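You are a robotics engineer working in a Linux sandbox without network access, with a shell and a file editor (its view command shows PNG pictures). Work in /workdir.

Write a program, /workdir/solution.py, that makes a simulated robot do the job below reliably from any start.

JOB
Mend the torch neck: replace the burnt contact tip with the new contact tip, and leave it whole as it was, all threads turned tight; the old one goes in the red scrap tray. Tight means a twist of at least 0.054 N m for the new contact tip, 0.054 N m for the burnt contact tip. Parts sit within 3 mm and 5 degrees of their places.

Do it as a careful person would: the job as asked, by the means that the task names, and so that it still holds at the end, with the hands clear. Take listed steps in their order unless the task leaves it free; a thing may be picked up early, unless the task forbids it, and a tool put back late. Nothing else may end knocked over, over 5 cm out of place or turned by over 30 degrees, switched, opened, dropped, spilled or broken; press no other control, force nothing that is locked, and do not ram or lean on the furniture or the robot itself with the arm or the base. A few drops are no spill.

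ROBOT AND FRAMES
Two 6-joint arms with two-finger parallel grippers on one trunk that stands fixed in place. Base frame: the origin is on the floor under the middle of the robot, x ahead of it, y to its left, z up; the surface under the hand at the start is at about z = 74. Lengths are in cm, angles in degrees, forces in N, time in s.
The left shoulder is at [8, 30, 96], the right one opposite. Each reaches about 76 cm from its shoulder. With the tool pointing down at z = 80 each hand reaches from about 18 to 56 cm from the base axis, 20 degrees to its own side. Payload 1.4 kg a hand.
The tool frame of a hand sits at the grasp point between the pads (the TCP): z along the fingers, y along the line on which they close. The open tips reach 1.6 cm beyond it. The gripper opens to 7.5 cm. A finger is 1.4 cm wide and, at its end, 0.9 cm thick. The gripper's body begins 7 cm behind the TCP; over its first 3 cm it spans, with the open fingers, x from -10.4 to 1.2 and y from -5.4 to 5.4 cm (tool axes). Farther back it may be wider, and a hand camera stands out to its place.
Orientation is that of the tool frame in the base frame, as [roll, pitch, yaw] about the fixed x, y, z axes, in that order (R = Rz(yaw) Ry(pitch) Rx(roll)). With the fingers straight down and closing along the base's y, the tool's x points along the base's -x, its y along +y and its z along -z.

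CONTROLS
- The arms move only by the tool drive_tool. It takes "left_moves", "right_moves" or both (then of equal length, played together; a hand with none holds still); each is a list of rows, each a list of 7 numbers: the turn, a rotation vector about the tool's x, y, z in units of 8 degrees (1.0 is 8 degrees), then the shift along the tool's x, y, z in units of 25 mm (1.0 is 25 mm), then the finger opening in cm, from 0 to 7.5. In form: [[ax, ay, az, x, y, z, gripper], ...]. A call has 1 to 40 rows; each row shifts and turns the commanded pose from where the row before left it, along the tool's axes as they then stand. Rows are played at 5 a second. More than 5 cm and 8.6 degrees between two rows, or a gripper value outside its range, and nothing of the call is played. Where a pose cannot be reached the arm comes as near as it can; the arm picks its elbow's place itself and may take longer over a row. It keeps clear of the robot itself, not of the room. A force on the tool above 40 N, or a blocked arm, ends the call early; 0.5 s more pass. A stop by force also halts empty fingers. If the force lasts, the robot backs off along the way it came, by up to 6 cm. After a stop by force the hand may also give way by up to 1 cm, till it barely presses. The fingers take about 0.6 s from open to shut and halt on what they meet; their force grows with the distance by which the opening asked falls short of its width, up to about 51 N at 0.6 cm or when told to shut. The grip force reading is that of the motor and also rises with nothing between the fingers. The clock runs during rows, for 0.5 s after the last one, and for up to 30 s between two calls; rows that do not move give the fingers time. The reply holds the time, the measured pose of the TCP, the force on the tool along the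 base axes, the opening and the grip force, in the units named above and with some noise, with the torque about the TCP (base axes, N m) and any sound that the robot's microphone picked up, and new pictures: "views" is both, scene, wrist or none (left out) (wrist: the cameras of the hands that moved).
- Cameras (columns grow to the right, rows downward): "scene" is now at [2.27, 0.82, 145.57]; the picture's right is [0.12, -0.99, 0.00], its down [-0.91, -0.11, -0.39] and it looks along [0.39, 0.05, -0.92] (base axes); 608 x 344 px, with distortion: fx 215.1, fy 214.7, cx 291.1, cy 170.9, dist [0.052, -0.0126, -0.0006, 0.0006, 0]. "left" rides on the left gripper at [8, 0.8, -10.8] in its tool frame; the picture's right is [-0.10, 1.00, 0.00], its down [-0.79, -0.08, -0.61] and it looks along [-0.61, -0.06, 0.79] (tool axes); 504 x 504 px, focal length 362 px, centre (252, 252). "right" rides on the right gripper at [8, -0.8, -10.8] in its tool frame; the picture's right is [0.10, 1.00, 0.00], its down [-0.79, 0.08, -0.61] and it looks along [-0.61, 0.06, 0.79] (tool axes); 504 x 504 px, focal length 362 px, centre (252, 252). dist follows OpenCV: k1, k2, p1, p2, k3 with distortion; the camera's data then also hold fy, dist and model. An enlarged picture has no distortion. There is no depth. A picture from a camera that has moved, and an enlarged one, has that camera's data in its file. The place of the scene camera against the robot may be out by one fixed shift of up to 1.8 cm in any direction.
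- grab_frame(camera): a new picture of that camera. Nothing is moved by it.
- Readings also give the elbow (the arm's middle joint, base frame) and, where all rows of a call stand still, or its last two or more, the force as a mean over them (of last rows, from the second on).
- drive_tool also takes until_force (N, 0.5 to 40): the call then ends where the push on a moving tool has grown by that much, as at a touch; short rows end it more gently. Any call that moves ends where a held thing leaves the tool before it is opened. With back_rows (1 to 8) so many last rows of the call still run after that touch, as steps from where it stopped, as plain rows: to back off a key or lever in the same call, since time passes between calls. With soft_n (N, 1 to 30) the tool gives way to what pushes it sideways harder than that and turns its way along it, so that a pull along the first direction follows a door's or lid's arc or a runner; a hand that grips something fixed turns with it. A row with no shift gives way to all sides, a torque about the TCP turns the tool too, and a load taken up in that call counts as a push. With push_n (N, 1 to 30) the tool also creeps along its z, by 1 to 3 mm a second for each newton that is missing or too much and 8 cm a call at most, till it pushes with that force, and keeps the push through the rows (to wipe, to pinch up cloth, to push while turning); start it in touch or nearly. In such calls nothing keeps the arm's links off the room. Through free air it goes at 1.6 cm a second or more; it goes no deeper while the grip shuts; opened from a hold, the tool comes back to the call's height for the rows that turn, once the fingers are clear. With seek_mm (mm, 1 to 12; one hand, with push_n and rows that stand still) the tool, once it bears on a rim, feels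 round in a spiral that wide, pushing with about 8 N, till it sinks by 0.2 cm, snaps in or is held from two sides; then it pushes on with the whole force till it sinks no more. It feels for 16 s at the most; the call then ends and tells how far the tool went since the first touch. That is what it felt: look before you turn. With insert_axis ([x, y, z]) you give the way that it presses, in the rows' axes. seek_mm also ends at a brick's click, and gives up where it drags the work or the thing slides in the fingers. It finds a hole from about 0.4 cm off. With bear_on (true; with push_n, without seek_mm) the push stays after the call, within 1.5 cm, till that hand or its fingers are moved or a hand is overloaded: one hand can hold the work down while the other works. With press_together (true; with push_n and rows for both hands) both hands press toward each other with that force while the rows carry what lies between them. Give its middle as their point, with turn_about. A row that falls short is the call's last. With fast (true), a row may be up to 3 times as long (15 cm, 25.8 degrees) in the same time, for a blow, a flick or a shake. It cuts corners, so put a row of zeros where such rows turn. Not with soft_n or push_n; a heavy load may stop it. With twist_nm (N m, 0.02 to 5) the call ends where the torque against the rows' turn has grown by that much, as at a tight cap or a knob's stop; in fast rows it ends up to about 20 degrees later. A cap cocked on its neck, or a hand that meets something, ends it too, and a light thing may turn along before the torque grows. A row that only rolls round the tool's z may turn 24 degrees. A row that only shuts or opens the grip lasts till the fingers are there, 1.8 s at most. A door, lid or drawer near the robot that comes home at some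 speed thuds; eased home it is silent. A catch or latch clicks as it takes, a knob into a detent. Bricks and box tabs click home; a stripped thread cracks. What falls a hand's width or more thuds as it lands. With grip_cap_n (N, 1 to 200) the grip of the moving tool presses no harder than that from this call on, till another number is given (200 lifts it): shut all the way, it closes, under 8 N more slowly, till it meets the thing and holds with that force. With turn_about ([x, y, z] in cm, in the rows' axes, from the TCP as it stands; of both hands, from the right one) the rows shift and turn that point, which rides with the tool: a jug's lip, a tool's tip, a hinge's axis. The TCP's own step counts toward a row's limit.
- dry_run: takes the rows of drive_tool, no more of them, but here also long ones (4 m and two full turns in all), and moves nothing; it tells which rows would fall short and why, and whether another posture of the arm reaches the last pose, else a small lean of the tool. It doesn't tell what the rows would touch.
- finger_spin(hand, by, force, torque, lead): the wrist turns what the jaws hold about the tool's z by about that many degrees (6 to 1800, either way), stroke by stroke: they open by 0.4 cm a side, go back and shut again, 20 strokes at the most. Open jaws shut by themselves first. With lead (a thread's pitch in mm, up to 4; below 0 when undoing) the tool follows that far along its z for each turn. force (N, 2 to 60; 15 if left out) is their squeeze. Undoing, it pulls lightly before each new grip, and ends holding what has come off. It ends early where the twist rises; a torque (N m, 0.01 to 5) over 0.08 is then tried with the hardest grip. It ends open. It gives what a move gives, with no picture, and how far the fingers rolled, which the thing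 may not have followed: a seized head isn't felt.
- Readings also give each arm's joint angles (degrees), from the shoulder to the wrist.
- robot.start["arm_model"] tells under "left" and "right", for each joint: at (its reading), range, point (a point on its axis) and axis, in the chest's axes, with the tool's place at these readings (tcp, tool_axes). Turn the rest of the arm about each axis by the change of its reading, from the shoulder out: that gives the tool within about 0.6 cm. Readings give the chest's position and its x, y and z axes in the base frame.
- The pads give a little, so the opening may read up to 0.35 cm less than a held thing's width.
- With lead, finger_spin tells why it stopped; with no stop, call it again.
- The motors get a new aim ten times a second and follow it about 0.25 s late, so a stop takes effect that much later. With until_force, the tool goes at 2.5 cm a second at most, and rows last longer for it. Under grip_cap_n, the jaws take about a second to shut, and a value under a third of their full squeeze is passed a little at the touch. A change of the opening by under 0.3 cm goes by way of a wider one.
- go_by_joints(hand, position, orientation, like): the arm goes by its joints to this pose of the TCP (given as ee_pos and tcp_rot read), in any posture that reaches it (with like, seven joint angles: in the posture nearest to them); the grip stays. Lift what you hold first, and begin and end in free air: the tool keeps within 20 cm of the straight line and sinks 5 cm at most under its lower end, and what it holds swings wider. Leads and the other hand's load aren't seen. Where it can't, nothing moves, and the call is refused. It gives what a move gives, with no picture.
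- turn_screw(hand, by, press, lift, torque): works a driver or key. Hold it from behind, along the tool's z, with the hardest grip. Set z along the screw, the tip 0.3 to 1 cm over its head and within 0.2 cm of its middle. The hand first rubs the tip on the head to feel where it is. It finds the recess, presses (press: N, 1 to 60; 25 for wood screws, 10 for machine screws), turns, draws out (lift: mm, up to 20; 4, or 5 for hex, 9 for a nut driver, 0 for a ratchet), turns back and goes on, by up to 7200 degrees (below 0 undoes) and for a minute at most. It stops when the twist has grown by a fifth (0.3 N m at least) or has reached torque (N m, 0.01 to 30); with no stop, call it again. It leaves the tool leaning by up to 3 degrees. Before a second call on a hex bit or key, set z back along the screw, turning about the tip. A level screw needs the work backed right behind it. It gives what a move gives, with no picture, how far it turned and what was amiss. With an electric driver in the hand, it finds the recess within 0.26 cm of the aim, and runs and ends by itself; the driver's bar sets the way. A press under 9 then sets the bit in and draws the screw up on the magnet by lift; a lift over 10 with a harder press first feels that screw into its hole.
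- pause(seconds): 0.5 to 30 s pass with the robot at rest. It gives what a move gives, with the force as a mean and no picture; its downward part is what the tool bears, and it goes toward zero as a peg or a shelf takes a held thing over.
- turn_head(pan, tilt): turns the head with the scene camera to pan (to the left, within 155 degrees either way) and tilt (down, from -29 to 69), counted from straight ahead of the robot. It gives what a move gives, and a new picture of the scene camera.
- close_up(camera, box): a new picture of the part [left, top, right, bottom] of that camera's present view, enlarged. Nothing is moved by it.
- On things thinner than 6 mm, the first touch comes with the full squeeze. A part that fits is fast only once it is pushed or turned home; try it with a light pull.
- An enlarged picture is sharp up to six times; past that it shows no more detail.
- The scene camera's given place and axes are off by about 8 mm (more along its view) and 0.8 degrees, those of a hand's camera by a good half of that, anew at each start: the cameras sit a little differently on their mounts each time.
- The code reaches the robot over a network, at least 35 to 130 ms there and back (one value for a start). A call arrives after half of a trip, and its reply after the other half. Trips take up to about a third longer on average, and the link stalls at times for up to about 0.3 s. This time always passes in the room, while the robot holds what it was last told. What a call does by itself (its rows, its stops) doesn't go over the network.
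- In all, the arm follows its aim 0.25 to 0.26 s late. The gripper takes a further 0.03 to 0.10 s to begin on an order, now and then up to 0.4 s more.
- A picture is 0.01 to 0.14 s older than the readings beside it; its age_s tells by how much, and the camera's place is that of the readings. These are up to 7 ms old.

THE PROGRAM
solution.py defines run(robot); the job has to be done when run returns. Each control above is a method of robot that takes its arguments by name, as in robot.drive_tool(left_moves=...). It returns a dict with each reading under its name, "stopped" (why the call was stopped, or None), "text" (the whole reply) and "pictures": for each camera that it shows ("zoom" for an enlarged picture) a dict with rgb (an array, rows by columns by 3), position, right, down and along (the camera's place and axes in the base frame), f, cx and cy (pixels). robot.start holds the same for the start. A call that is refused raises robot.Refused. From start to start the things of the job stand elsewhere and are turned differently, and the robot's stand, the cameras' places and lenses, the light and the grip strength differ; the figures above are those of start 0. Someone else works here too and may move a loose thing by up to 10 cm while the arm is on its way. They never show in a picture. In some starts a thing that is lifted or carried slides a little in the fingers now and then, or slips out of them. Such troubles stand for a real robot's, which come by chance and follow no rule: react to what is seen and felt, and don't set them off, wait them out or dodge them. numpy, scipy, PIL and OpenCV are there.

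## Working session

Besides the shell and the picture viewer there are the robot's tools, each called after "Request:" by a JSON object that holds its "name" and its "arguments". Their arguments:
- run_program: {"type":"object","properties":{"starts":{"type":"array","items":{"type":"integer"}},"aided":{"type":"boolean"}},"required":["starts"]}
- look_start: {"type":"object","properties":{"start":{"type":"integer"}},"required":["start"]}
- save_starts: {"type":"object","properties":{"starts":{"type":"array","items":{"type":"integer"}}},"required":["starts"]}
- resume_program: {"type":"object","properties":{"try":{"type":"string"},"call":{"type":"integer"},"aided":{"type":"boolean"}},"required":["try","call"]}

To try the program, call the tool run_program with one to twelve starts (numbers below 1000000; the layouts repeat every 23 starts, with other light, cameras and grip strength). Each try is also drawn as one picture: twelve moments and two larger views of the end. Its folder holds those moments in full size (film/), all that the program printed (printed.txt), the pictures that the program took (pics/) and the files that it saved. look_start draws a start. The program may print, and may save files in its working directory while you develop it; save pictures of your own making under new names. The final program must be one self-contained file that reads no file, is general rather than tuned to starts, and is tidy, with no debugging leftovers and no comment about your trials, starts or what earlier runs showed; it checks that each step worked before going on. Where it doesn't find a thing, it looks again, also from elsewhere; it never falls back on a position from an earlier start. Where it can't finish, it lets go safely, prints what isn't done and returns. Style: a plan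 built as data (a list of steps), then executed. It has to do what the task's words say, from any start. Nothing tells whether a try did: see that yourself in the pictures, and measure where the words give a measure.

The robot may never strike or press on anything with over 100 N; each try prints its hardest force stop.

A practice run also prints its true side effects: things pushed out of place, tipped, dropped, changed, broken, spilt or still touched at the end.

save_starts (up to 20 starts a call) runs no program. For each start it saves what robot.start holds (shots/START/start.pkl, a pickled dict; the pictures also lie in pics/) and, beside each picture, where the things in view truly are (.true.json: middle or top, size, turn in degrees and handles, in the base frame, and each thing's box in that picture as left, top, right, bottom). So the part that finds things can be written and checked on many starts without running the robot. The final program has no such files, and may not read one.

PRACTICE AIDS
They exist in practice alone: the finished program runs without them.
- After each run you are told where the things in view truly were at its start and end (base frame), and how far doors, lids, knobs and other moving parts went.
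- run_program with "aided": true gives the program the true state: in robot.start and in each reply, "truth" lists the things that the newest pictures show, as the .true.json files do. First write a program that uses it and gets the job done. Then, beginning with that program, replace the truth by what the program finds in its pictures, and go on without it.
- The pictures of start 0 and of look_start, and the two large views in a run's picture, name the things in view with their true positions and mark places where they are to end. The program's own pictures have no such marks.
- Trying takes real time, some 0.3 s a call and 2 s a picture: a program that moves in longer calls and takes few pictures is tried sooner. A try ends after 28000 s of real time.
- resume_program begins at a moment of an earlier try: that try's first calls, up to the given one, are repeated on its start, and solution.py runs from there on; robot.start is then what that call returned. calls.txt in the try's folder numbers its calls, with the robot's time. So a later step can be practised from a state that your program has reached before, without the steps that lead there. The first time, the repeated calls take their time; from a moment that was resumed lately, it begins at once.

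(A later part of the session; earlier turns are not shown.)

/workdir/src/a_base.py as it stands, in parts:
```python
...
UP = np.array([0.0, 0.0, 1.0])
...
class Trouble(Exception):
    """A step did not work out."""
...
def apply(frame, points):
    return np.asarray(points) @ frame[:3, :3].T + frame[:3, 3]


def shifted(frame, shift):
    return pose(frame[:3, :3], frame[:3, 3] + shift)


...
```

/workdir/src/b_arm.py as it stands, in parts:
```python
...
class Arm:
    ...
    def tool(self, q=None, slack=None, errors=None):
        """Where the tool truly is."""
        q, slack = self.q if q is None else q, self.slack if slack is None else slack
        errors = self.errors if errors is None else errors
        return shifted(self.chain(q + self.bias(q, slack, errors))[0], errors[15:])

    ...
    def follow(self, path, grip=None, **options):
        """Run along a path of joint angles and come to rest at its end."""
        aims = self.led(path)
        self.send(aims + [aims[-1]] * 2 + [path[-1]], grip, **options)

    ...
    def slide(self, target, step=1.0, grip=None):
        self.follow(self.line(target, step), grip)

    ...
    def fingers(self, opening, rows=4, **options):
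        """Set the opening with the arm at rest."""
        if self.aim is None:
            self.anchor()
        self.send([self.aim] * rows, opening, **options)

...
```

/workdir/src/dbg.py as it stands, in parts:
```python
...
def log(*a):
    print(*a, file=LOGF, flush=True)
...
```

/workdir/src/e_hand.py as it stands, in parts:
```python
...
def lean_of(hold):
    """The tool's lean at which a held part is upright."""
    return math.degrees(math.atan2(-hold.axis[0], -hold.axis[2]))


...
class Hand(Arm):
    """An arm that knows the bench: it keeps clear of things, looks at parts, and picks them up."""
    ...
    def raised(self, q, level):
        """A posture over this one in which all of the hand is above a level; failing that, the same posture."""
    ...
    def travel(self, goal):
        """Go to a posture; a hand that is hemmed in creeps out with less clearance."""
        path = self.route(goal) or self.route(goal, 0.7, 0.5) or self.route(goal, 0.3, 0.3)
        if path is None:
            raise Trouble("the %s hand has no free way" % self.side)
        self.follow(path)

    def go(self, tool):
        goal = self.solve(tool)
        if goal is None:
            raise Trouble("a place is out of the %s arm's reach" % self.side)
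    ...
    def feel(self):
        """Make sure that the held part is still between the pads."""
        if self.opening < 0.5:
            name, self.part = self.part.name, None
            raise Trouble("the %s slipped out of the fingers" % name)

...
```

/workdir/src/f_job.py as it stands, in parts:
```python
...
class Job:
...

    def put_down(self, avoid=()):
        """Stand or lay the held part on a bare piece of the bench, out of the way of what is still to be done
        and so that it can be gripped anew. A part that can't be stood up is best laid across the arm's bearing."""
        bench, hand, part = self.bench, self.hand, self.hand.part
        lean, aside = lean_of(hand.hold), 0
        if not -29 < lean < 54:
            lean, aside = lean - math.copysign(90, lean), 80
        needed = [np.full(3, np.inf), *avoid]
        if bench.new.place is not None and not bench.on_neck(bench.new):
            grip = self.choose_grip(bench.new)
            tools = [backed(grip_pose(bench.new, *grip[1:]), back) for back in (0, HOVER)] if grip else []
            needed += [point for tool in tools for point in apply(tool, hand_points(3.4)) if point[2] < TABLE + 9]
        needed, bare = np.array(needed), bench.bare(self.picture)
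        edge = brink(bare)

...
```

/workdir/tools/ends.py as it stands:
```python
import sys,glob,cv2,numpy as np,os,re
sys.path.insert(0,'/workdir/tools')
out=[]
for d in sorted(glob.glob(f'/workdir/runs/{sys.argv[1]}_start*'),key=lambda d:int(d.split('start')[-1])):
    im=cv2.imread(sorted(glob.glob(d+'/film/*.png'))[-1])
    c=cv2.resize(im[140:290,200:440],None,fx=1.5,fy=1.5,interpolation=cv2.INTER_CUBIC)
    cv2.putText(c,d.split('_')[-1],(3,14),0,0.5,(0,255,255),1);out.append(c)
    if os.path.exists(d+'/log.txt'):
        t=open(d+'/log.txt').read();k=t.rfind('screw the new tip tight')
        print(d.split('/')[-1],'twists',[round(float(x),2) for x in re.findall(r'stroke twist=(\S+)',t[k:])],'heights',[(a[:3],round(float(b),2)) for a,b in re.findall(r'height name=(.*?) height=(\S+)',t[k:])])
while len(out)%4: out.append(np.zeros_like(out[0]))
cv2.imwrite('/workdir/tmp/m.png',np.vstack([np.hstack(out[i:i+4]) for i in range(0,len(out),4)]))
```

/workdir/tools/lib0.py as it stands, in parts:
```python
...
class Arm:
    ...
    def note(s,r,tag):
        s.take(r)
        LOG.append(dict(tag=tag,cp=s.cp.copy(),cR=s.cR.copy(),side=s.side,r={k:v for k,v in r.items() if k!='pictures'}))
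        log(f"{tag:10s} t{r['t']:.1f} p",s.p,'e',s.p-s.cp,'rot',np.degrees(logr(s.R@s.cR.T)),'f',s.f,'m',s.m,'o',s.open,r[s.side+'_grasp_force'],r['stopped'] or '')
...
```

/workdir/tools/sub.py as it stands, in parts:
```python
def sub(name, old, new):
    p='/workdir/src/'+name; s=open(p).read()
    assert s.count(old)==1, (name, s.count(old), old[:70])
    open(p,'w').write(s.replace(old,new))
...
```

```bash
cd /workdir; cat src/d_eye.py; cat tools/sub.py; cat tools/final.sh tools/build.sh; cat src/z_drop.py src/z_dev.py
```

```text
def spot(shape, picture, colour):
    """Poses in the room, standing or lying on the bench, in which a part would explain a patch of its colour.
    For each patch a list of them, the likeliest first; the quality is the overlap with the patch."""
    to_camera, patches = np.linalg.inv(picture["camera"]), []
    for blob in blobs(colour):
        middle, guesses = blob.mean(0), []
        for axis in [UP] + [heading(yaw) for yaw in range(0, 360, 6)]:
            level = TABLE + (shape.middle if axis[2] else shape.radius)
            guess = Sighting(ground(picture, middle, level) - shape.middle * axis, axis)
            seen = guess.moved(to_camera)
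            span = shape.length * picture["f"] / max(seen.at(shape.middle)[2], 8)
            if np.ptp(blob, axis=0).max() > 1.4 * span or len(blob) < 0.05 * span ** 2:
                continue
            size = int(3 * span)
            mask = shape.mask(picture, seen.origin, seen.axis, (size, size), size / 2 - middle)
            if not mask.any():
                continue
            centre = np.argwhere(mask).mean(0)[::-1]
            columns, rows = np.clip(np.rint(blob - middle + centre), 0, size - 1).astype(int).T
            shared = mask[rows, columns].sum()
            origin = ground(picture, middle - centre + size / 2, level) - shape.middle * axis
            guesses.append(Sighting(origin, axis, shared / (len(blob) + mask.sum() - shared) + 0.1 * axis[2]))
        if guesses:
            patches.append(sorted(guesses, key=lambda guess: -guess.quality))
    return patches


# ---------------------------------------------------------------- the bench

NECK_HEIGHT = 10.4     # of the nozzle's foot over the bench; the heights below are counted from that foot
MOUTH_HEIGHT = 3.2     # where the holder's threaded bore opens
SEAT_HEIGHT = 2.4      # the foot of a tip that is screwed home
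LOOSE_HEIGHT = 0.5     # the foot of a nozzle that has not been pushed home
TRAY_SIZE = np.array([6.5, 4.5, 2.8])
TRAY_FLOOR = 0.4
ROLLING_ROOM = 15.5    # how far from the bench's edge a part is best put down
# Boxes (two corners, rounding) in a frame that has its origin under the neck and its x toward the clamp.
FIXTURE = [((2.3, -3.8, 0), (13.7, 3.8, 1.2), 0), ((6, -1.6, 0), (16, 1.6, 6), 0),
           ((0, -0.8, 2.8), (7, 0.8, 5.2), 0.7), ((-0.8, -0.8, 4), (0.8, 0.8, 9), 0.7),
           ((-1.25, -1.25, 8), (1.25, 1.25, 11.6), 1.1), ((-0.7, -0.7, 10), (0.7, 0.7, 13.7), 0.6),
           ((-18, -1.6, 0), (-10, 1.6, 0.8), 0), ((-16, -1.6, 0), (-12, 1.6, 1.4), 0)]
TRAY_WALLS = [((-6.5, -4.5, 0), (6.5, -3.9, 2.8), 0), ((-6.5, 3.9, 0), (6.5, 4.5, 2.8), 0),
              ((-6.5, -4.5, 0), (-5.9, 4.5, 2.8), 0), ((5.9, -4.5, 0), (6.5, 4.5, 2.8), 0)]
# The leaflet, in a frame at the lower edge of its large blue drawing: x up its slope, z out of its face.
LEAFLET = [((-3, -12.5, -6), (30, 30, 0), 0)]
LEAFLET_SLOPE = 54
# The top view of the bench: its corner (x, y), the size of a cell, and the number of cells.
MAP_CORNER, MAP_CELL, MAP_CELLS = np.array([10.0, -48.0]), 0.25, (300, 384)


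class Part:
    """A loose part. `place` is its pose in the room, or None while it is in the hand or lost."""

    def __init__(self, name, shape, colour, grip):
        self.name, self.shape, self.colour, self.grip = name, shape, colour, grip
        self.place = None
        self.likely = []        # places at which the head sees something like the part
        self.doubted = False    # whether it has been reached for in vain
        self.tried = []         # the grips of those tries
        self.turned = 0.0       # by how much it has been turned about the upright by the hands

    def middle(self):
        return self.place.at(self.shape.middle)


def box_distances(points, frame, boxes):
    """How far each point is from the nearest of some boxes; less than 0 inside one."""
    local, nearest = (points - frame[:3, 3]) @ frame[:3, :3], np.inf
    for low, high, rounding in boxes:
        out = np.maximum(low - local, local - high) + rounding
        nearest = np.minimum(nearest, np.sqrt((np.maximum(out, 0) ** 2).sum(1)) + np.minimum(out.max(1), 0) - rounding)
    return nearest


def cell_of(points):
    cells = np.rint((np.asarray(points)[..., :2] - MAP_CORNER) / MAP_CELL).astype(int)
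    return np.clip(cells, 0, np.subtract(MAP_CELLS, 1))


def top_view(picture, image, level):
    """An image laid onto a level plane, as a map of the bench; 0 where the picture does not reach."""
    cells = np.moveaxis(np.indices(MAP_CELLS), 0, -1) * MAP_CELL + MAP_CORNER
    points = apply(np.linalg.inv(picture["camera"]), np.dstack([cells, np.full(MAP_CELLS, level)]))
    points[..., 2] = np.maximum(points[..., 2], 0.1)
    at = np.clip(pixel(picture, points), -9, 9999).astype(np.float32)
    return cv2.remap(image.astype(np.float32), at[..., 0], at[..., 1], cv2.INTER_LINEAR)


def brink(bare):
    """A map of how much too near each place is to the bench's edge for a part that may roll."""
    top = (bare > 0).astype(np.uint8)
    cv2.fillConvexPoly(top, cv2.convexHull(cv2.findNonZero(top)), 1)
    return np.maximum(ROLLING_ROOM - cv2.distanceTransform(top, cv2.DIST_L2, 5) * MAP_CELL, 0)


def rectangle(picture, blob, level):
    """Middle, length, width and yaw of the rectangle round a patch that lies at this level."""
    centre, (a, b), yaw = cv2.minAreaRect(ground(picture, blob, level)[:, :2].astype(np.float32))
    return np.r_[centre, level], max(a, b), min(a, b), yaw + (90 if b > a else 0)


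class Bench:
    """What is known of the things on the bench, and how far points are from them."""

    def __init__(self):
        self.neck = self.fixture = self.tray = self.leaflet = None
        self.nozzle = Part("nozzle", NOZZLE, copper, 2.4)
        self.burnt = Part("burnt tip", TIP, sooty, 2.35)
        self.new = Part("new tip", TIP, copper, 2.35)
        self.parts = [self.nozzle, self.burnt, self.new]

    def on_neck(self, part):
        if part.place is None or part.place.origin[2] < self.neck[2] - 1.5:
            return False
        return np.linalg.norm((part.place.origin - self.neck)[:2]) < 0.8

    def in_tray(self, point, margin=0.0):
        return (np.abs(apply(np.linalg.inv(self.tray), point)[:2]) < TRAY_SIZE[:2] - margin).all()

    def distances(self, points, skip=()):
        """How far each point is from the nearest thing; the bench top itself is left out."""
        solids = [(self.fixture, FIXTURE), (self.tray, TRAY_WALLS), (self.leaflet, LEAFLET)]
        for part in self.parts:
            if part.place is not None and part not in skip:
                r = part.shape.radius
                solids.append((part.place.frame(), [((-r, -r, -0.2), (r, r, part.shape.length + 0.1), 0.8 * r)]))
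        known = [box_distances(points, frame, boxes) for frame, boxes in solids if frame is not None]
        return functools.reduce(np.minimum, known, np.full(len(points), np.inf))

    # -- finding things in a picture

    def find_neck(self, picture):
        """The neck is where a copper nozzle stands over the end of a blue plate."""
        best, colour, to_camera = 0.35, copper(picture), np.linalg.inv(picture["camera"])
        for blob in blobs(plate_blue(picture), 15):
            centre, length, width, yaw = rectangle(picture, blob, TABLE + 0.8)
            for way in (yaw, yaw + 180) if 9.5 < length < 12.5 and 2.8 < width < 8.7 else ():
                foot = centre - 8 * heading(way) + (NECK_HEIGHT - 0.8) * UP
                guess = Sighting(foot, UP).moved(to_camera)
                origin, score = match(NOZZLE, picture, colour, guess.origin, guess.axis, 3.0)
                score -= 0.1 * abs(width - 7.3)
                if score > best:
                    middle = pixel(picture, origin + NOZZLE.middle * guess.axis)
                    best, self.neck = score, ground(picture, middle, foot[2] + NOZZLE.middle) - NOZZLE.middle * UP
                    self.fixture = flat_pose(self.neck, way)
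        note("neck", neck=self.neck, score=best)
        return self.neck is not None

    def find_leaflet(self, picture):
        """The leaflet shows by the nearest of the long blue strips in its drawings."""
        strips = [rectangle(picture, blob, TABLE + 2.3) for blob in blobs(plate_blue(picture))]
        strips = [s for s in strips if 11.5 < s[1] < 15.5 and 2.2 < s[2] < 5.5
                  and np.linalg.norm(apply(np.linalg.inv(self.fixture), s[0]) - [8, 0, 0]) > 7]
        if strips:
            centre, _, width, yaw = min(strips, key=lambda strip: np.linalg.norm(strip[0][:2]))
            yaw += 90 if heading(yaw + 90) @ centre > 0 else -90
            slope = turn(UP * math.radians(yaw)) @ turn([0, -math.radians(LEAFLET_SLOPE), 0])
            self.leaflet = pose(slope, centre - width / 2 * heading(yaw))

    def find_tray(self, picture):
        """Lay the tray's outline over the red in the picture; what is dark may hide a part of it."""
        red = tray_red(picture)
        evidence = top_view(picture, red - (1 - red) * (1 - sooty(picture)), TABLE + 1.5)
        evidence = cv2.GaussianBlur(evidence, (0, 0), 0.7 / MAP_CELL)
        cells = (np.moveaxis(np.indices((65, 65)), 0, -1) - 32) * MAP_CELL
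        best, tray = 0.4, None
        for yaw in range(0, 180, 5):
            inside = (np.abs(cells @ flat_pose(UP, yaw)[:2, :2]) < TRAY_SIZE[:2]).all(2).astype(np.float32)
            score = cv2.filter2D(evidence, -1, inside / inside.sum(), borderType=cv2.BORDER_CONSTANT)
            at = np.unravel_index(np.argmax(score), score.shape)
            if score[at] > best:
                best, tray = score[at], flat_pose(MAP_CORNER + np.array(at) * MAP_CELL, yaw)
        note("tray", tray=tray if tray is None else np.r_[tray[:2, 3], yaw_of(tray[:3, 0])], score=best)
        self.tray = self.tray if tray is None else tray
        return tray is not None

    def candidates(self, part, picture, colour=None):
        """The patches of a picture that may be this part, loose on the bench; the likeliest first."""
        colour, patches = part.colour(picture) if colour is None else colour, []
        mounted = [(other.shape, other.place) for other in self.parts if self.on_neck(other)]
        for shape, place in [(HOLDER, Sighting(self.neck, UP))] + mounted:
            seen = place.moved(np.linalg.inv(picture["camera"]))
            if seen.at(shape.length)[2] > 3:
                mask = shape.mask(picture, seen.origin, seen.axis, colour.shape, outline=shape.solid)
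                colour = colour * (1 - cv2.dilate(mask, np.ones((3, 3), np.uint8)))
        for guesses in spot(part.shape, picture, colour):
            middle = guesses[0].at(part.shape.middle)
            if guesses[0].quality > 0.4 and np.linalg.norm(middle - self.neck) < 40:
                if not self.drawn(picture, middle) and not self.screened(picture, middle):
                    patches.append(guesses)
        return sorted(patches, key=lambda guesses: -guesses[0].quality)

    def screened(self, picture, point):
        """Whether what seems to lie at a point is a piece of the fixture in front of it."""
        line = np.linspace(point, picture["camera"][:3, 3], 150)
        return box_distances(line[line[:, 2] > TABLE + 1.6], self.fixture, FIXTURE).min() < -0.45

    def drawn(self, picture, point):
        """Whether what seems to lie at a point is a drawing in the leaflet."""
        if self.leaflet is None:
            return False
        eye, end = apply(np.linalg.inv(self.leaflet), [picture["camera"][:3, 3], point])
        if end[2] > 0.3 or eye[2] < 1:
            return False
        return LEAFLET[0][0][1] < (eye + (end - eye) * eye[2] / (eye[2] - end[2]))[1] < LEAFLET[0][1][1]

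    def bare(self, picture):
        """A map of how far each place of the bench is from the nearest edge or thing."""
        rgb = cv2.GaussianBlur(balanced(picture), (0, 0), 0.8)
        grey = rgb.mean(2)
        slope = np.hypot(*np.gradient(np.log(grey + 10)))
        plain = (slope < 0.025) & (np.ptp(rgb, axis=2) < 0.2 * grey) & (grey > 0.55 * np.median(grey))
        labels = cv2.connectedComponents((top_view(picture, plain, TABLE) > 0.5).astype(np.uint8), connectivity=4)[1]
        near = labels[tuple(cell_of([self.neck + 10 * heading(yaw) for yaw in range(0, 360, 5)]).T)]
        bench = labels == np.bincount(near, near > 0).argmax()
        return cv2.distanceTransform(bench.astype(np.uint8), cv2.DIST_L2, 5) * MAP_CELL
def sub(name, old, new):
    p='/workdir/src/'+name; s=open(p).read()
    assert s.count(old)==1, (name, s.count(old), old[:70])
    open(p,'w').write(s.replace(old,new))
def between(name, a, b, new):
    p='/workdir/src/'+name; s=open(p).read()
    assert s.count(a)==1, (name, s.count(a), a)
    i=s.index(a); j=s.index(b,i+1) if b else len(s)
    open(p,'w').write(s[:i]+new+s[j:])
#!/bin/bash
# final.sh : the finished program, without the notes
cd /workdir; cat src/head.py src/a_base.py src/b_arm.py src/c_fit.py src/d_eye.py src/e_hand.py src/f_job.py | grep -vE '^\s*note\(' | python3 -c "
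import sys,re
s=re.sub(r'\n{4,}','\n\n\n',sys.stdin.read()).rstrip()+'\n'
open('solution.py','w').write(s)"; python3 -m py_compile solution.py; grep -n "note(" solution.py; wc solution.py
#!/bin/bash
# build.sh file... : dev build with debug hooks
cd /workdir; cat src/a_base.py src/dbg.py src/b_arm.py src/c_fit.py src/d_eye.py $(ls src/e_hand.py src/f_job.py 2>/dev/null) "$@" > solution.py; python3 -m py_compile solution.py


# dev hook: let a part fall in the middle of a carry
import random as _random, hashlib as _hash
_H = {}
def _arm_hook(robot):
    rng = _random.Random(_hash.md5(repr((robot.start["left_ee_pos"], robot.start["right_ee_pos"], SALT)).encode()).hexdigest())
    _H.update(rng=rng, name=rng.choice(NAMES), skip=0, left=1)
    if _H["name"] == "nozzle": _H["skip"] = rng.choice([0, 1])
    log("HOOK plan", _H["name"], _H["skip"])
_travel = Hand.travel
def _hooked(self, goal):
    if self.part is not None and self.part.name == _H["name"] and _H["left"]:
        if _H["skip"]:
            _H["skip"] -= 1
        else:
            _H["left"] -= 1
            follow = self.follow
            def cut(path):
                del self.follow
                near = [i + 1 for i, q in enumerate(path) if np.linalg.norm((self.tool(q)[:3, 3] - self.bench.neck)[:2]) < 4.5]
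                k = _H["rng"].choice(near) if near and NEAR else _H["rng"].randrange(1, len(path) + 1)
                aims = self.led(path)[:k]
                grips = [0.0] * len(aims); grips[-1] = 4.0
                self.send(aims + aims[-1:] * 2, grips + [4.0, 4.0])
                self.fingers(0, 5)
                log("HOOK dropped", self.part.name, k, len(path), self.tool()[:3, 3])
                self.feel()
            self.follow = cut
    return _travel(self, goal)
Hand.travel = _hooked
_run2 = run
def run(robot):
    _arm_hook(robot); _run2(robot)
SALT, NAMES, NEAR = 2, ["nozzle", "burnt tip", "new tip", "new tip"], False


_run = run
def run(robot):
    try: _run(Spy(robot))
    finally: dump()
```

```bash
cd /workdir; for r in 048 049 050 051 052; do echo == $r; head -c 1500 runs/${r}_start309/printed.txt; echo; done; grep -n "^NOZZLE\|^TIP\|^HOLDER" -A3 src/c_fit.py; cat src/dbg.py; python3 tools/ends.py 047
```

```text
== 048
t: 94.1
left_ee_pos: [29.99, 40.01, 98.15]
left_tcp_rot: [-179.7, 20.3, -157.8]
left_force: [-0.3, -0.4, 0.1]
left_moment: [-0.02, 0.0, 0.01]
left_opening: 7.51
left_grasp_force: 0.0
left_joint angles: [-22.9, -12.0, 0.0, 114.8, 56.8, 89.4, -0.7]
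left_elbow: [2.84, 28.33, 121.99]
right_ee_pos: [44.17, -13.08, 92.25]
right_tcp_rot: [161.8, 31.0, -167.7]
right_force: [-4.9, 0.3, 7.3]
right_moment: [-0.49, -0.34, 0.05]
right_opening: 2.38
right_grasp_force: 51.9
right_joint angles: [17.3, 14.4, 0.0, 106.2, 27.1, 74.5, 4.5]
right_elbow: [14.39, -27.61, 121.53]
chest position: [-0.02, -0.01, 96.0]
chest axes: [[1.0, 0.0, 0.0003], [0.0, 1.0, -0.0001], [-0.0003, 0.0001, 1.0]]
head pan, tilt: [0.0, 58.0]
[('new contact tip', [40.4, -13.8, 76.1], 0), ('gas nozzle', [44.2, -13.0, 89.8], 12), ('red scrap tray', None, None), ('leaflet', [61.4, -24.8, 87.3], 0), ('red scrap tray', [49.8, 8.2, 75.4], 0)]

== 049
t: 98.4
left_ee_pos: [30.0, 39.99, 98.16]
left_tcp_rot: [-179.6, 20.3, -157.9]
left_force: [-0.1, -0.2, 0.1]
left_moment: [-0.02, 0.0, 0.01]
left_opening: 7.51
left_grasp_force: 0.0
left_joint angles: [-22.9, -12.0, 0.0, 114.8, 56.8, 89.4, -0.7]
left_elbow: [2.84, 28.33, 121.99]
right_ee_pos: [44.64, -12.15, 90.52]
right_tcp_rot: [160.0, 48.1, -166.7]
right_force: [-6.3, -0.7, 6.5]
right_moment: [-0.45, -0.29, -0.01]
right_opening: 2.43
right_grasp_force: 51.9
right_joint angles: [18.2, 8.6, 0.0, 126.4, -4.1, 73.7, 3.4]
right_elbow: [11.79, -28.21, 122.03]
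right joints allow a turn about the tool's z of: [110.0, -120.0]
chest position: [-0.02, -0.01, 96.0]
chest axes: [[1.0, 0.0, 0.0003], [0.0, 1.0, 0.0], [-0.0003, 0.0, 1.0]]
head pan, tilt: [0.0, 58.0]
stops so far: 1, the hardest at 43 N
stopped in row 19 (right hand): the force on the tool passed its limit at 43 N (the readings are from after the stop); the commanded pose is now the measured one
[('new contact tip', [40.4, -13.8, 76.1], 0), ('gas nozzle', [44.1, -12.8, 89.4], 9), ('red scrap tray', None, None), ('leaflet', [61.4, -24.8, 87.3], 0), ('red scrap tray', [49.8, 8.2, 75.4], 0)]

== 050
t: 74.0 | right_ee_pos: [43.52, -11.89, 88.66] | right_tcp_rot: [178.7, 25.5, -172.0] | right_force: [0.8, 0.8, -8.0] | right_moment: [0.01, -0.12, 0.04] | right_opening: 2.4 | right_grasp_force: 51.9 | right_joint angles: [26.7, 21.3, 0.0, 101.7, 32.2, 96.7, 17.0] | right joints allow a turn about the tool's z of: [100.0, -140.0]
[('gas nozzle', [43.8, -12.6, 87.9], 0)]

== 051
t: 78.1 | right_ee_pos: [43.57, -11.86, 91.07] | right_tcp_rot: [178.5, 26.1, -172.1] | right_force: [-0.4, 0.6, 0.3] | right_moment: [-0.02, -0.09, -0.01] | right_opening: 2.4 | right_grasp_force: 51.8 | right_joint angles: [26.7, 19.4, 0.0, 98.8, 36.5, 96.7, 17.0] | right joints allow a turn about the tool's z of: [100.0, -140.0]
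[('gas nozzle', [43.8, -12.6, 88.2], 1)]

== 052
t: 82.8 | right_ee_pos: [43.15, -12.04, 96.56] | right_tcp_rot: [178.8, 24.8, -172.0] | right_force: [-0.7, -0.1, -1.0] | right_moment: [-0.01, -0.02, 0.05] | right_opening: 2.39 | right_grasp_force: 51.9 | right_joint angles: [26.7, 17.9, 0.0, 87.9, 50.2, 96.6, 17.0] | right joints allow a turn about the tool's z of: [100.0, -140.0] | heard: pop
[('gas nozzle', [43.4, -12.8, 93.8], 1)]

58:NOZZLE = Shape(NECK.solid[1:], NECK.sides[1:], NECK.rings[:3] + NECK.rings[4:], NECK.painted, 3.5)
59:HOLDER = Shape(solid=[(1.236, -1.6), (1.236, 0), (0.909, 0.001), (0.909, 1.07), (0.69, 1.526), (0.69, 3.136), (0.648, 3.195)],
60-               sides=[((1.236, -1.5), (1.236, -0.1), 14), ((0.909, 0.1), (0.909, 1.07), 10), ((0.909, 1.07), (0.69, 1.526), 3),
61-                      ((0.69, 1.6), (0.69, 3.1), 16)],
62-               rings=[(1.236, -1.6, 44), (1.236, 0, 30), (0.909, 0.002, 40), (0.69, 2.29, 30)],
--
64:TIP = Shape(solid=[(0.38, 0), (0.38, 0.799), (0.588, 0.8), (0.588, 2.72), (0.236, 4.2)],
65-            sides=[((0.588, 0.9), (0.588, 2.72), 20), ((0.588, 2.72), (0.236, 4.2), 16)],
66-            rings=[(0.588, 0.8, 48), (0.06, 4.2, 12), (0.236, 4.2, 24)],
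67-            painted=[(0.38, 0), (0.38, 0.799), (0.6, 0.8), (0.6, 2.7), (0.25, 4.2)], middle=2.4)

import pickle, atexit, traceback
np.set_printoptions(precision=2, suppress=True, linewidth=180)
LOG = []
LOGF = open("log.txt", "w")
def log(*a):
    print(*a, file=LOGF, flush=True)
def dump():
    pickle.dump(LOG, open("log.pkl", "wb"))
def note(kind, **k):
    arm = k.pop("arm", None)
    if arm is not None:
        k.update(side=arm.side, q=arm.q.copy(), slack=arm.slack.copy(), errors=arm.errors.copy(), opening=arm.opening, camera=arm.camera(), eye=arm.eye(), t=arm.reply["t"])
    for n in list(k):
        if isinstance(k[n], Sighting): k[n] = (k[n].origin, k[n].axis, k[n].quality)
        if isinstance(k[n], Shape): k[n] = [a for a, b in globals().items() if b is k[n]][0]
    if "picture" in k:
        k["picture"] = dict(k["picture"]); k["picture"]["rgb"] = cv2.imencode(".png", k["picture"]["rgb"], [cv2.IMWRITE_PNG_COMPRESSION, 1])[1]
    if "what" in k: k["what"] = str(k["what"])
    k["kind"] = kind; k["call"] = CALLS[0]; LOG.append(k)
    if kind == "sight":
        f = Sighting(*k["found"]); w = f.moved(k["camera"]); h = f.moved(k["eye"])
        log(f"#{CALLS[0]} t{k['t']:.0f} sight {k['shape']} q{f.quality:.2f} s{k['score']:.2f} room", w.origin, np.degrees(w.axis[:2]).round(1), "tool", h.origin, np.degrees(h.axis[:2]).round(1))
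    elif kind == "calibrate":
        log("calibrate", k["errors"], "rms %.2f" % np.sqrt(np.mean(k["rest"] ** 2)))
    elif kind == "finger":
        log("finger", k["opening"], k["ray"], np.array(k["widths"]))
    else:
        log(f"#{CALLS[0]} t{CALLS[1]:.0f}", kind, *[f"{a}={b}" for a, b in k.items() if a not in ("kind", "call", "picture", "q", "slack", "errors", "camera", "eye", "side")])
CALLS = [0, 0]
SEEN = {}
def watch(things):
    for t in things:
        if "centre" in t and ("tip" in t["name"] or "nozzle" in t["name"] or "tray" in t["name"]):
            now = np.r_[t["centre"], t["tilt"] / 10]
            if t["name"] not in SEEN or np.abs(now - SEEN[t["name"]]).max() > 0.15:
                SEEN[t["name"]] = now; log(f"#{CALLS[0]}   TRUE", t["name"], t["centre"], "tilt", t["tilt"], "yaw", t["yaw"])
class Spy:
    def __init__(s, robot):
        s._r = robot; s.start = robot.start; s.Refused = robot.Refused
    def __getattr__(s, name):
        f = getattr(s._r, name)
        def g(**k):
            r = f(**k); CALLS[0] += 1; CALLS[1] = r.get("t", CALLS[1])
            if r.get("truth"): watch(r["truth"])
            if name not in ("close_up", "grab_frame"):
                odd = [l for l in r["text"].split("\n") if not l.startswith(("t:", "left_", "right_", "chest", "head", "right joints", "left joints"))]
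                LOG.append(dict(kind="call", call=CALLS[0], name=name, args=k, reply={a: b for a, b in r.items() if a not in ("pictures", "text", "truth")}))
                if odd or r["stopped"]: log(f"#{CALLS[0]} !!", name, r["stopped"], odd)
            return r
        return g
def state(arm, tag=""):
    T = arm.tool()
    log(f"#{CALLS[0]} t{arm.reply['t']:.0f} {tag}", T[:3, 3], "lag", (arm.q - arm.aim).round(1) if arm.aim is not None else None, "f", arm.force, "m", arm.moment, "o", arm.opening, arm.reply[arm.side + "_grasp_force"])
def truth(r, name):
    for t in r.get("truth", []):
        if t["name"] == name and "centre" in t: return np.array(t["centre"])
```

View /workdir/tmp/m.png

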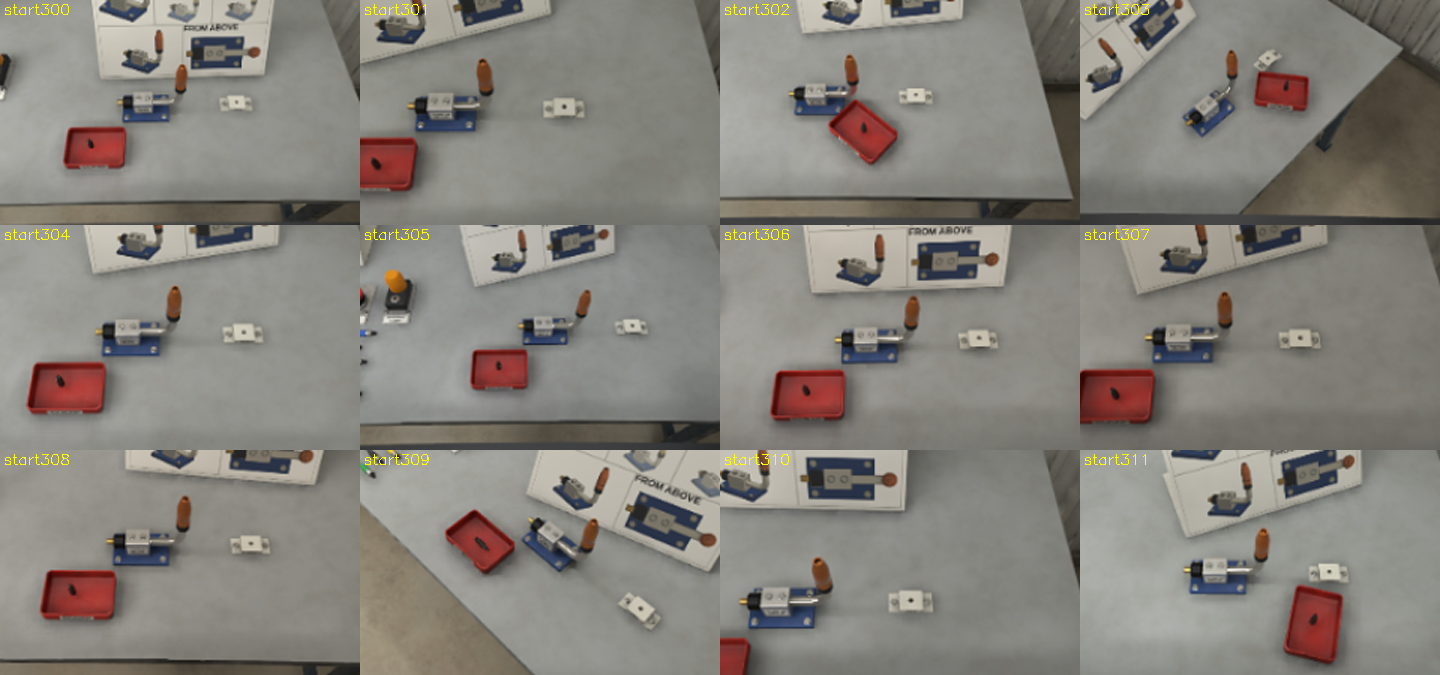

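```bash
cd /workdir; sed -n 45,68p src/c_fit.py; cat tmp/rj.py; cat tools/sum.sh; cat tools/ends.py
```

```text
    def mask(self, picture, origin, axis, size, offset=(0, 0), outline=None):
        mask = np.zeros(size, np.uint8)
        circles = (pixel(picture, self.hull(origin, axis, self.painted if outline is None else outline)) + offset) * 16
        for a, b in zip(circles, circles[1:]):
            cv2.fillConvexPoly(mask, cv2.convexHull(np.vstack([a, b]).astype(np.int32)), 1, shift=4)
        return mask


NECK = Shape(solid=[(1.236, -1.6), (1.24, 0), (1.24, 4.383), (0.694, 6.9)],
             sides=[((1.236, -1.45), (1.236, -0.1), 8), ((1.24, 0.1), (1.24, 4.383), 28), ((1.24, 4.383), (0.694, 6.9), 18)],
             rings=[(0.694, 6.9, 40), (0.465, 6.9, 40), (1.24, 0, 40), (1.236, -1.59, 40), (1.24, 1.515, 40)],
             painted=[(1.24, 0), (1.24, 4.383), (0.694, 6.9)], middle=3.5)
NOZZLE = Shape(NECK.solid[1:], NECK.sides[1:], NECK.rings[:3] + NECK.rings[4:], NECK.painted, 3.5)
HOLDER = Shape(solid=[(1.236, -1.6), (1.236, 0), (0.909, 0.001), (0.909, 1.07), (0.69, 1.526), (0.69, 3.136), (0.648, 3.195)],
               sides=[((1.236, -1.5), (1.236, -0.1), 14), ((0.909, 0.1), (0.909, 1.07), 10), ((0.909, 1.07), (0.69, 1.526), 3),
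                      ((0.69, 1.6), (0.69, 3.1), 16)],
               rings=[(1.236, -1.6, 44), (1.236, 0, 30), (0.909, 0.002, 40), (0.69, 2.29, 30)],
               painted=[(0.909, 0), (0.909, 1.07), (0.69, 1.526), (0.69, 3.17)], middle=1.2)
TIP = Shape(solid=[(0.38, 0), (0.38, 0.799), (0.588, 0.8), (0.588, 2.72), (0.236, 4.2)],
            sides=[((0.588, 0.9), (0.588, 2.72), 20), ((0.588, 2.72), (0.236, 4.2), 16)],
            rings=[(0.588, 0.8, 48), (0.06, 4.2, 12), (0.236, 4.2, 24)],
            painted=[(0.38, 0), (0.38, 0.799), (0.6, 0.8), (0.6, 2.7), (0.25, 4.2)], middle=2.4)

# rebuild a Job from a log at a call
import sys;sys.path[:0]=['/workdir/tools','/workdir']
from pk import *;from off import *
import solution
from solution import *
def rebuild(run,call):
    n=int(run.split('start')[1]);L=[e for e in load(run) if e['call']<=call]
    J=Job(fake(n%23));B=J.bench
    ov=[pic(e) for e in L if e['kind']=='overview']
    B.find_neck(ov[0]);B.find_leaflet(ov[-1]);B.find_tray(ov[-1]);J.picture=ov[-1]
    J.dark_at_first=cv2.dilate(sooty(ov[0]),np.ones((3,3),np.uint8))
    last=[e for e in L if e['kind']=='call'][-1]['reply']
    for h in J.hands:
        s=[e for e in L if e['kind']=='sight' and e['side']==h.side]
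        if s: h.errors=s[-1]['errors'];h.calibrated=True;h.eye=lambda errors=None,E=s[-1]['eye']:E
        h.read(last)
    s=[e for e in L if e['kind']=='sight'][-1]
    J.hand=[h for h in J.hands if h.side==s['side']][0]
    return J,B,L,Sighting(*s['found']).moved(s['eye'])
#!/bin/bash
# sum.sh RUNPREFIX : short summary of every try
for d in /workdir/runs/$1_start*; do echo "== $(basename $d) $(grep -E '^(Done|Not done)' $d/printed.txt | cut -c1-60) $(tail -1 $d/log.txt | cut -d' ' -f1-2)"; grep -E "TROUBLE|ELSEWHERE|thud|crack|stopped|HOOK${2:+|$2}" $d/log.txt | grep -v "TROUBLE what=the .* arm stopped" | cut -c1-150; done
import sys,glob,cv2,numpy as np,os,re
sys.path.insert(0,'/workdir/tools')
out=[]
for d in sorted(glob.glob(f'/workdir/runs/{sys.argv[1]}_start*'),key=lambda d:int(d.split('start')[-1])):
    im=cv2.imread(sorted(glob.glob(d+'/film/*.png'))[-1])
    c=cv2.resize(im[140:290,200:440],None,fx=1.5,fy=1.5,interpolation=cv2.INTER_CUBIC)
    cv2.putText(c,d.split('_')[-1],(3,14),0,0.5,(0,255,255),1);out.append(c)
    if os.path.exists(d+'/log.txt'):
        t=open(d+'/log.txt').read();k=t.rfind('screw the new tip tight')
        print(d.split('/')[-1],'twists',[round(float(x),2) for x in re.findall(r'stroke twist=(\S+)',t[k:])],'heights',[(a[:3],round(float(b),2)) for a,b in re.findall(r'height name=(.*?) height=(\S+)',t[k:])])
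while len(out)%4: out.append(np.zeros_like(out[0]))
cv2.imwrite('/workdir/tmp/m.png',np.vstack([np.hstack(out[i:i+4]) for i in range(0,len(out),4)]))
```

```bash
cd /workdir; cp -r src bak/src_c10; cat > tmp/e1.py <<'EOF'
import sys; sys.path.insert(0,'/workdir/tools')
from sub import *
sub('f_job.py', '''        bench, hand, part = self.bench, self.hand, self.hand.part
        lean, aside = lean_of(hand.hold), 0
''', '''        bench, hand, part = self.bench, self.hand, self.hand.part
        self.lift_off_neck()
        lean, aside = lean_of(hand.hold), 0
''')
sub('f_job.py', '''    def put_down(self, avoid=()):
''', '''    def lift_off_neck(self):
        """Lift a part that is held over the neck well clear of it: one that has slid in the fingers may still be round the tip."""
        hand, neck = self.hand, self.bench.neck
        off = apply(hand.tool(), hand.hold.origin) - neck
        if np.linalg.norm(off[:2]) < 2.5 and -2 < off[2] < CLEAR_HEIGHT - 0.5:
            hand.slide(hand.tool(hand.raised(hand.q, neck[2] + CLEAR_HEIGHT)), 0.5)
            note("lifted", before=off, after=apply(hand.tool(), hand.hold.origin) - neck)
            hand.feel()

    def put_down(self, avoid=()):
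''')
sub('d_eye.py', '''TRAY_SIZE = np.array''', '''CLEAR_HEIGHT = 9.2     # the foot of a part that can be carried off sideways
TRAY_SIZE = np.array''')
sub('e_hand.py', '''            raise Trouble("the %s hand has no free way" % self.side)
        self.follow(path)
''', '''            raise Trouble("the %s hand has no free way" % self.side)
        self.follow(path)
        note("arrived", off=round(np.linalg.norm((self.tool() - self.tool(goal))[:3, 3]), 2))
        if np.linalg.norm((self.tool() - self.tool(goal))[:3, 3]) > 4:
            raise Trouble("something holds up the %s hand" % self.side)
''')
EOF
python3 tmp/e1.py
cat > src/z_slip.py <<'EOF'


# dev hook: the pads end up higher on the nozzle than the program thinks
_pull = Hand.pull
_S = [1]
def _slid(self, height, enough, gently=False):
    if height > 4 and _S[0]:
        _S[0] -= 1
        self.fingers(3.4)
        self.slide(shifted(self.tool(), SLID * UP), 0.4)
        self.fingers(0)
        log("HOOK slid", self.opening)
    return _pull(self, height, enough, gently)
Hand.pull = _slid
SLID = 2.1
EOF
bash tools/build.sh src/z_dev.py; cd tmp; python3 smoke.py | tail -3; python3 mock.py | tail -5; cat ../src/z_lay.py ../src/z_far.py
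```

```text
attrs {'T', 'tolist', 'astype'}
unused ['state', 'truth'] []
ok
Done: the new tip is tight, the nozzle is on, and the burnt tip is in the scrap tray.
147 calls
dragged to [-7.52 -8.04 -9.81]
dragged to [ 2.44 -5.62 -9.16]
moved to [-7.83 -1.66 -9.89]


# dev set-up: the first time the nozzle is put down, it is tilted before the fingers open, so that it comes to lie
import random as _random
_let_go, _laid = Hand.let_go, []
def _tilted(self, back=5.0):
    if self.part is self.bench.nozzle and not _laid and apply(self.tool(), self.hold.origin)[2] < TABLE + 3:
        _laid.append(1)
        rng = _random.Random(repr(self.robot.start["left_ee_pos"]))
        tool, foot = self.tool(), apply(self.tool(), self.hold.origin)
        for yaw in rng.sample(range(0, 360, 20), 18):
            target = shifted(swung(tool, foot, heading(yaw) * math.radians(33)), 0.75 * UP)
            if self.solve(target, self.q) is not None and self.room(target, 4.7, [self.part]) > 0.6:
                self.anchor(); self.slide(shifted(tool, 0.75 * UP), 0.5); self.slide(target, 0.5)
                self.fingers(7.0); log("HOOK tilted", yaw)
                break
    return _let_go(self, back)
Hand.let_go = _tilted


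# dev set-up: the nozzle is fetched by the hand that is farther from the neck; and the first seating counts as askew
_grips, _far = Job.grips, []
def _far_grips(self, part, skip):
    all_ = _grips(self, part, skip)
    if part is self.bench.nozzle and self.tight and not self.bench.on_neck(part) and not self.refits:
        far = max(self.hands, key=lambda h: h.reach(self.bench.neck))
        first = [g for g in all_ if g[0][0] is far and g[1]]
        log("HOOK far", far.side, round(far.reach(self.bench.neck)), len(first))
        return iter(first) if first else _grips(self, part, skip)
    return all_
Job.grips = _far_grips
_seating = Job.seating
def _askew(self, part, expected):
    height, lean = _seating(self, part, expected)
    if part is self.bench.nozzle:
        log("HOOK seating", round(height, 2), round(lean, 1))
        if not self.refits: lean = 9
    return height, lean
Job.seating = _askew
```

```bash
cd /workdir; bash tools/build.sh src/z_dev.py src/z_slip.py
```

```text
(no output)
```

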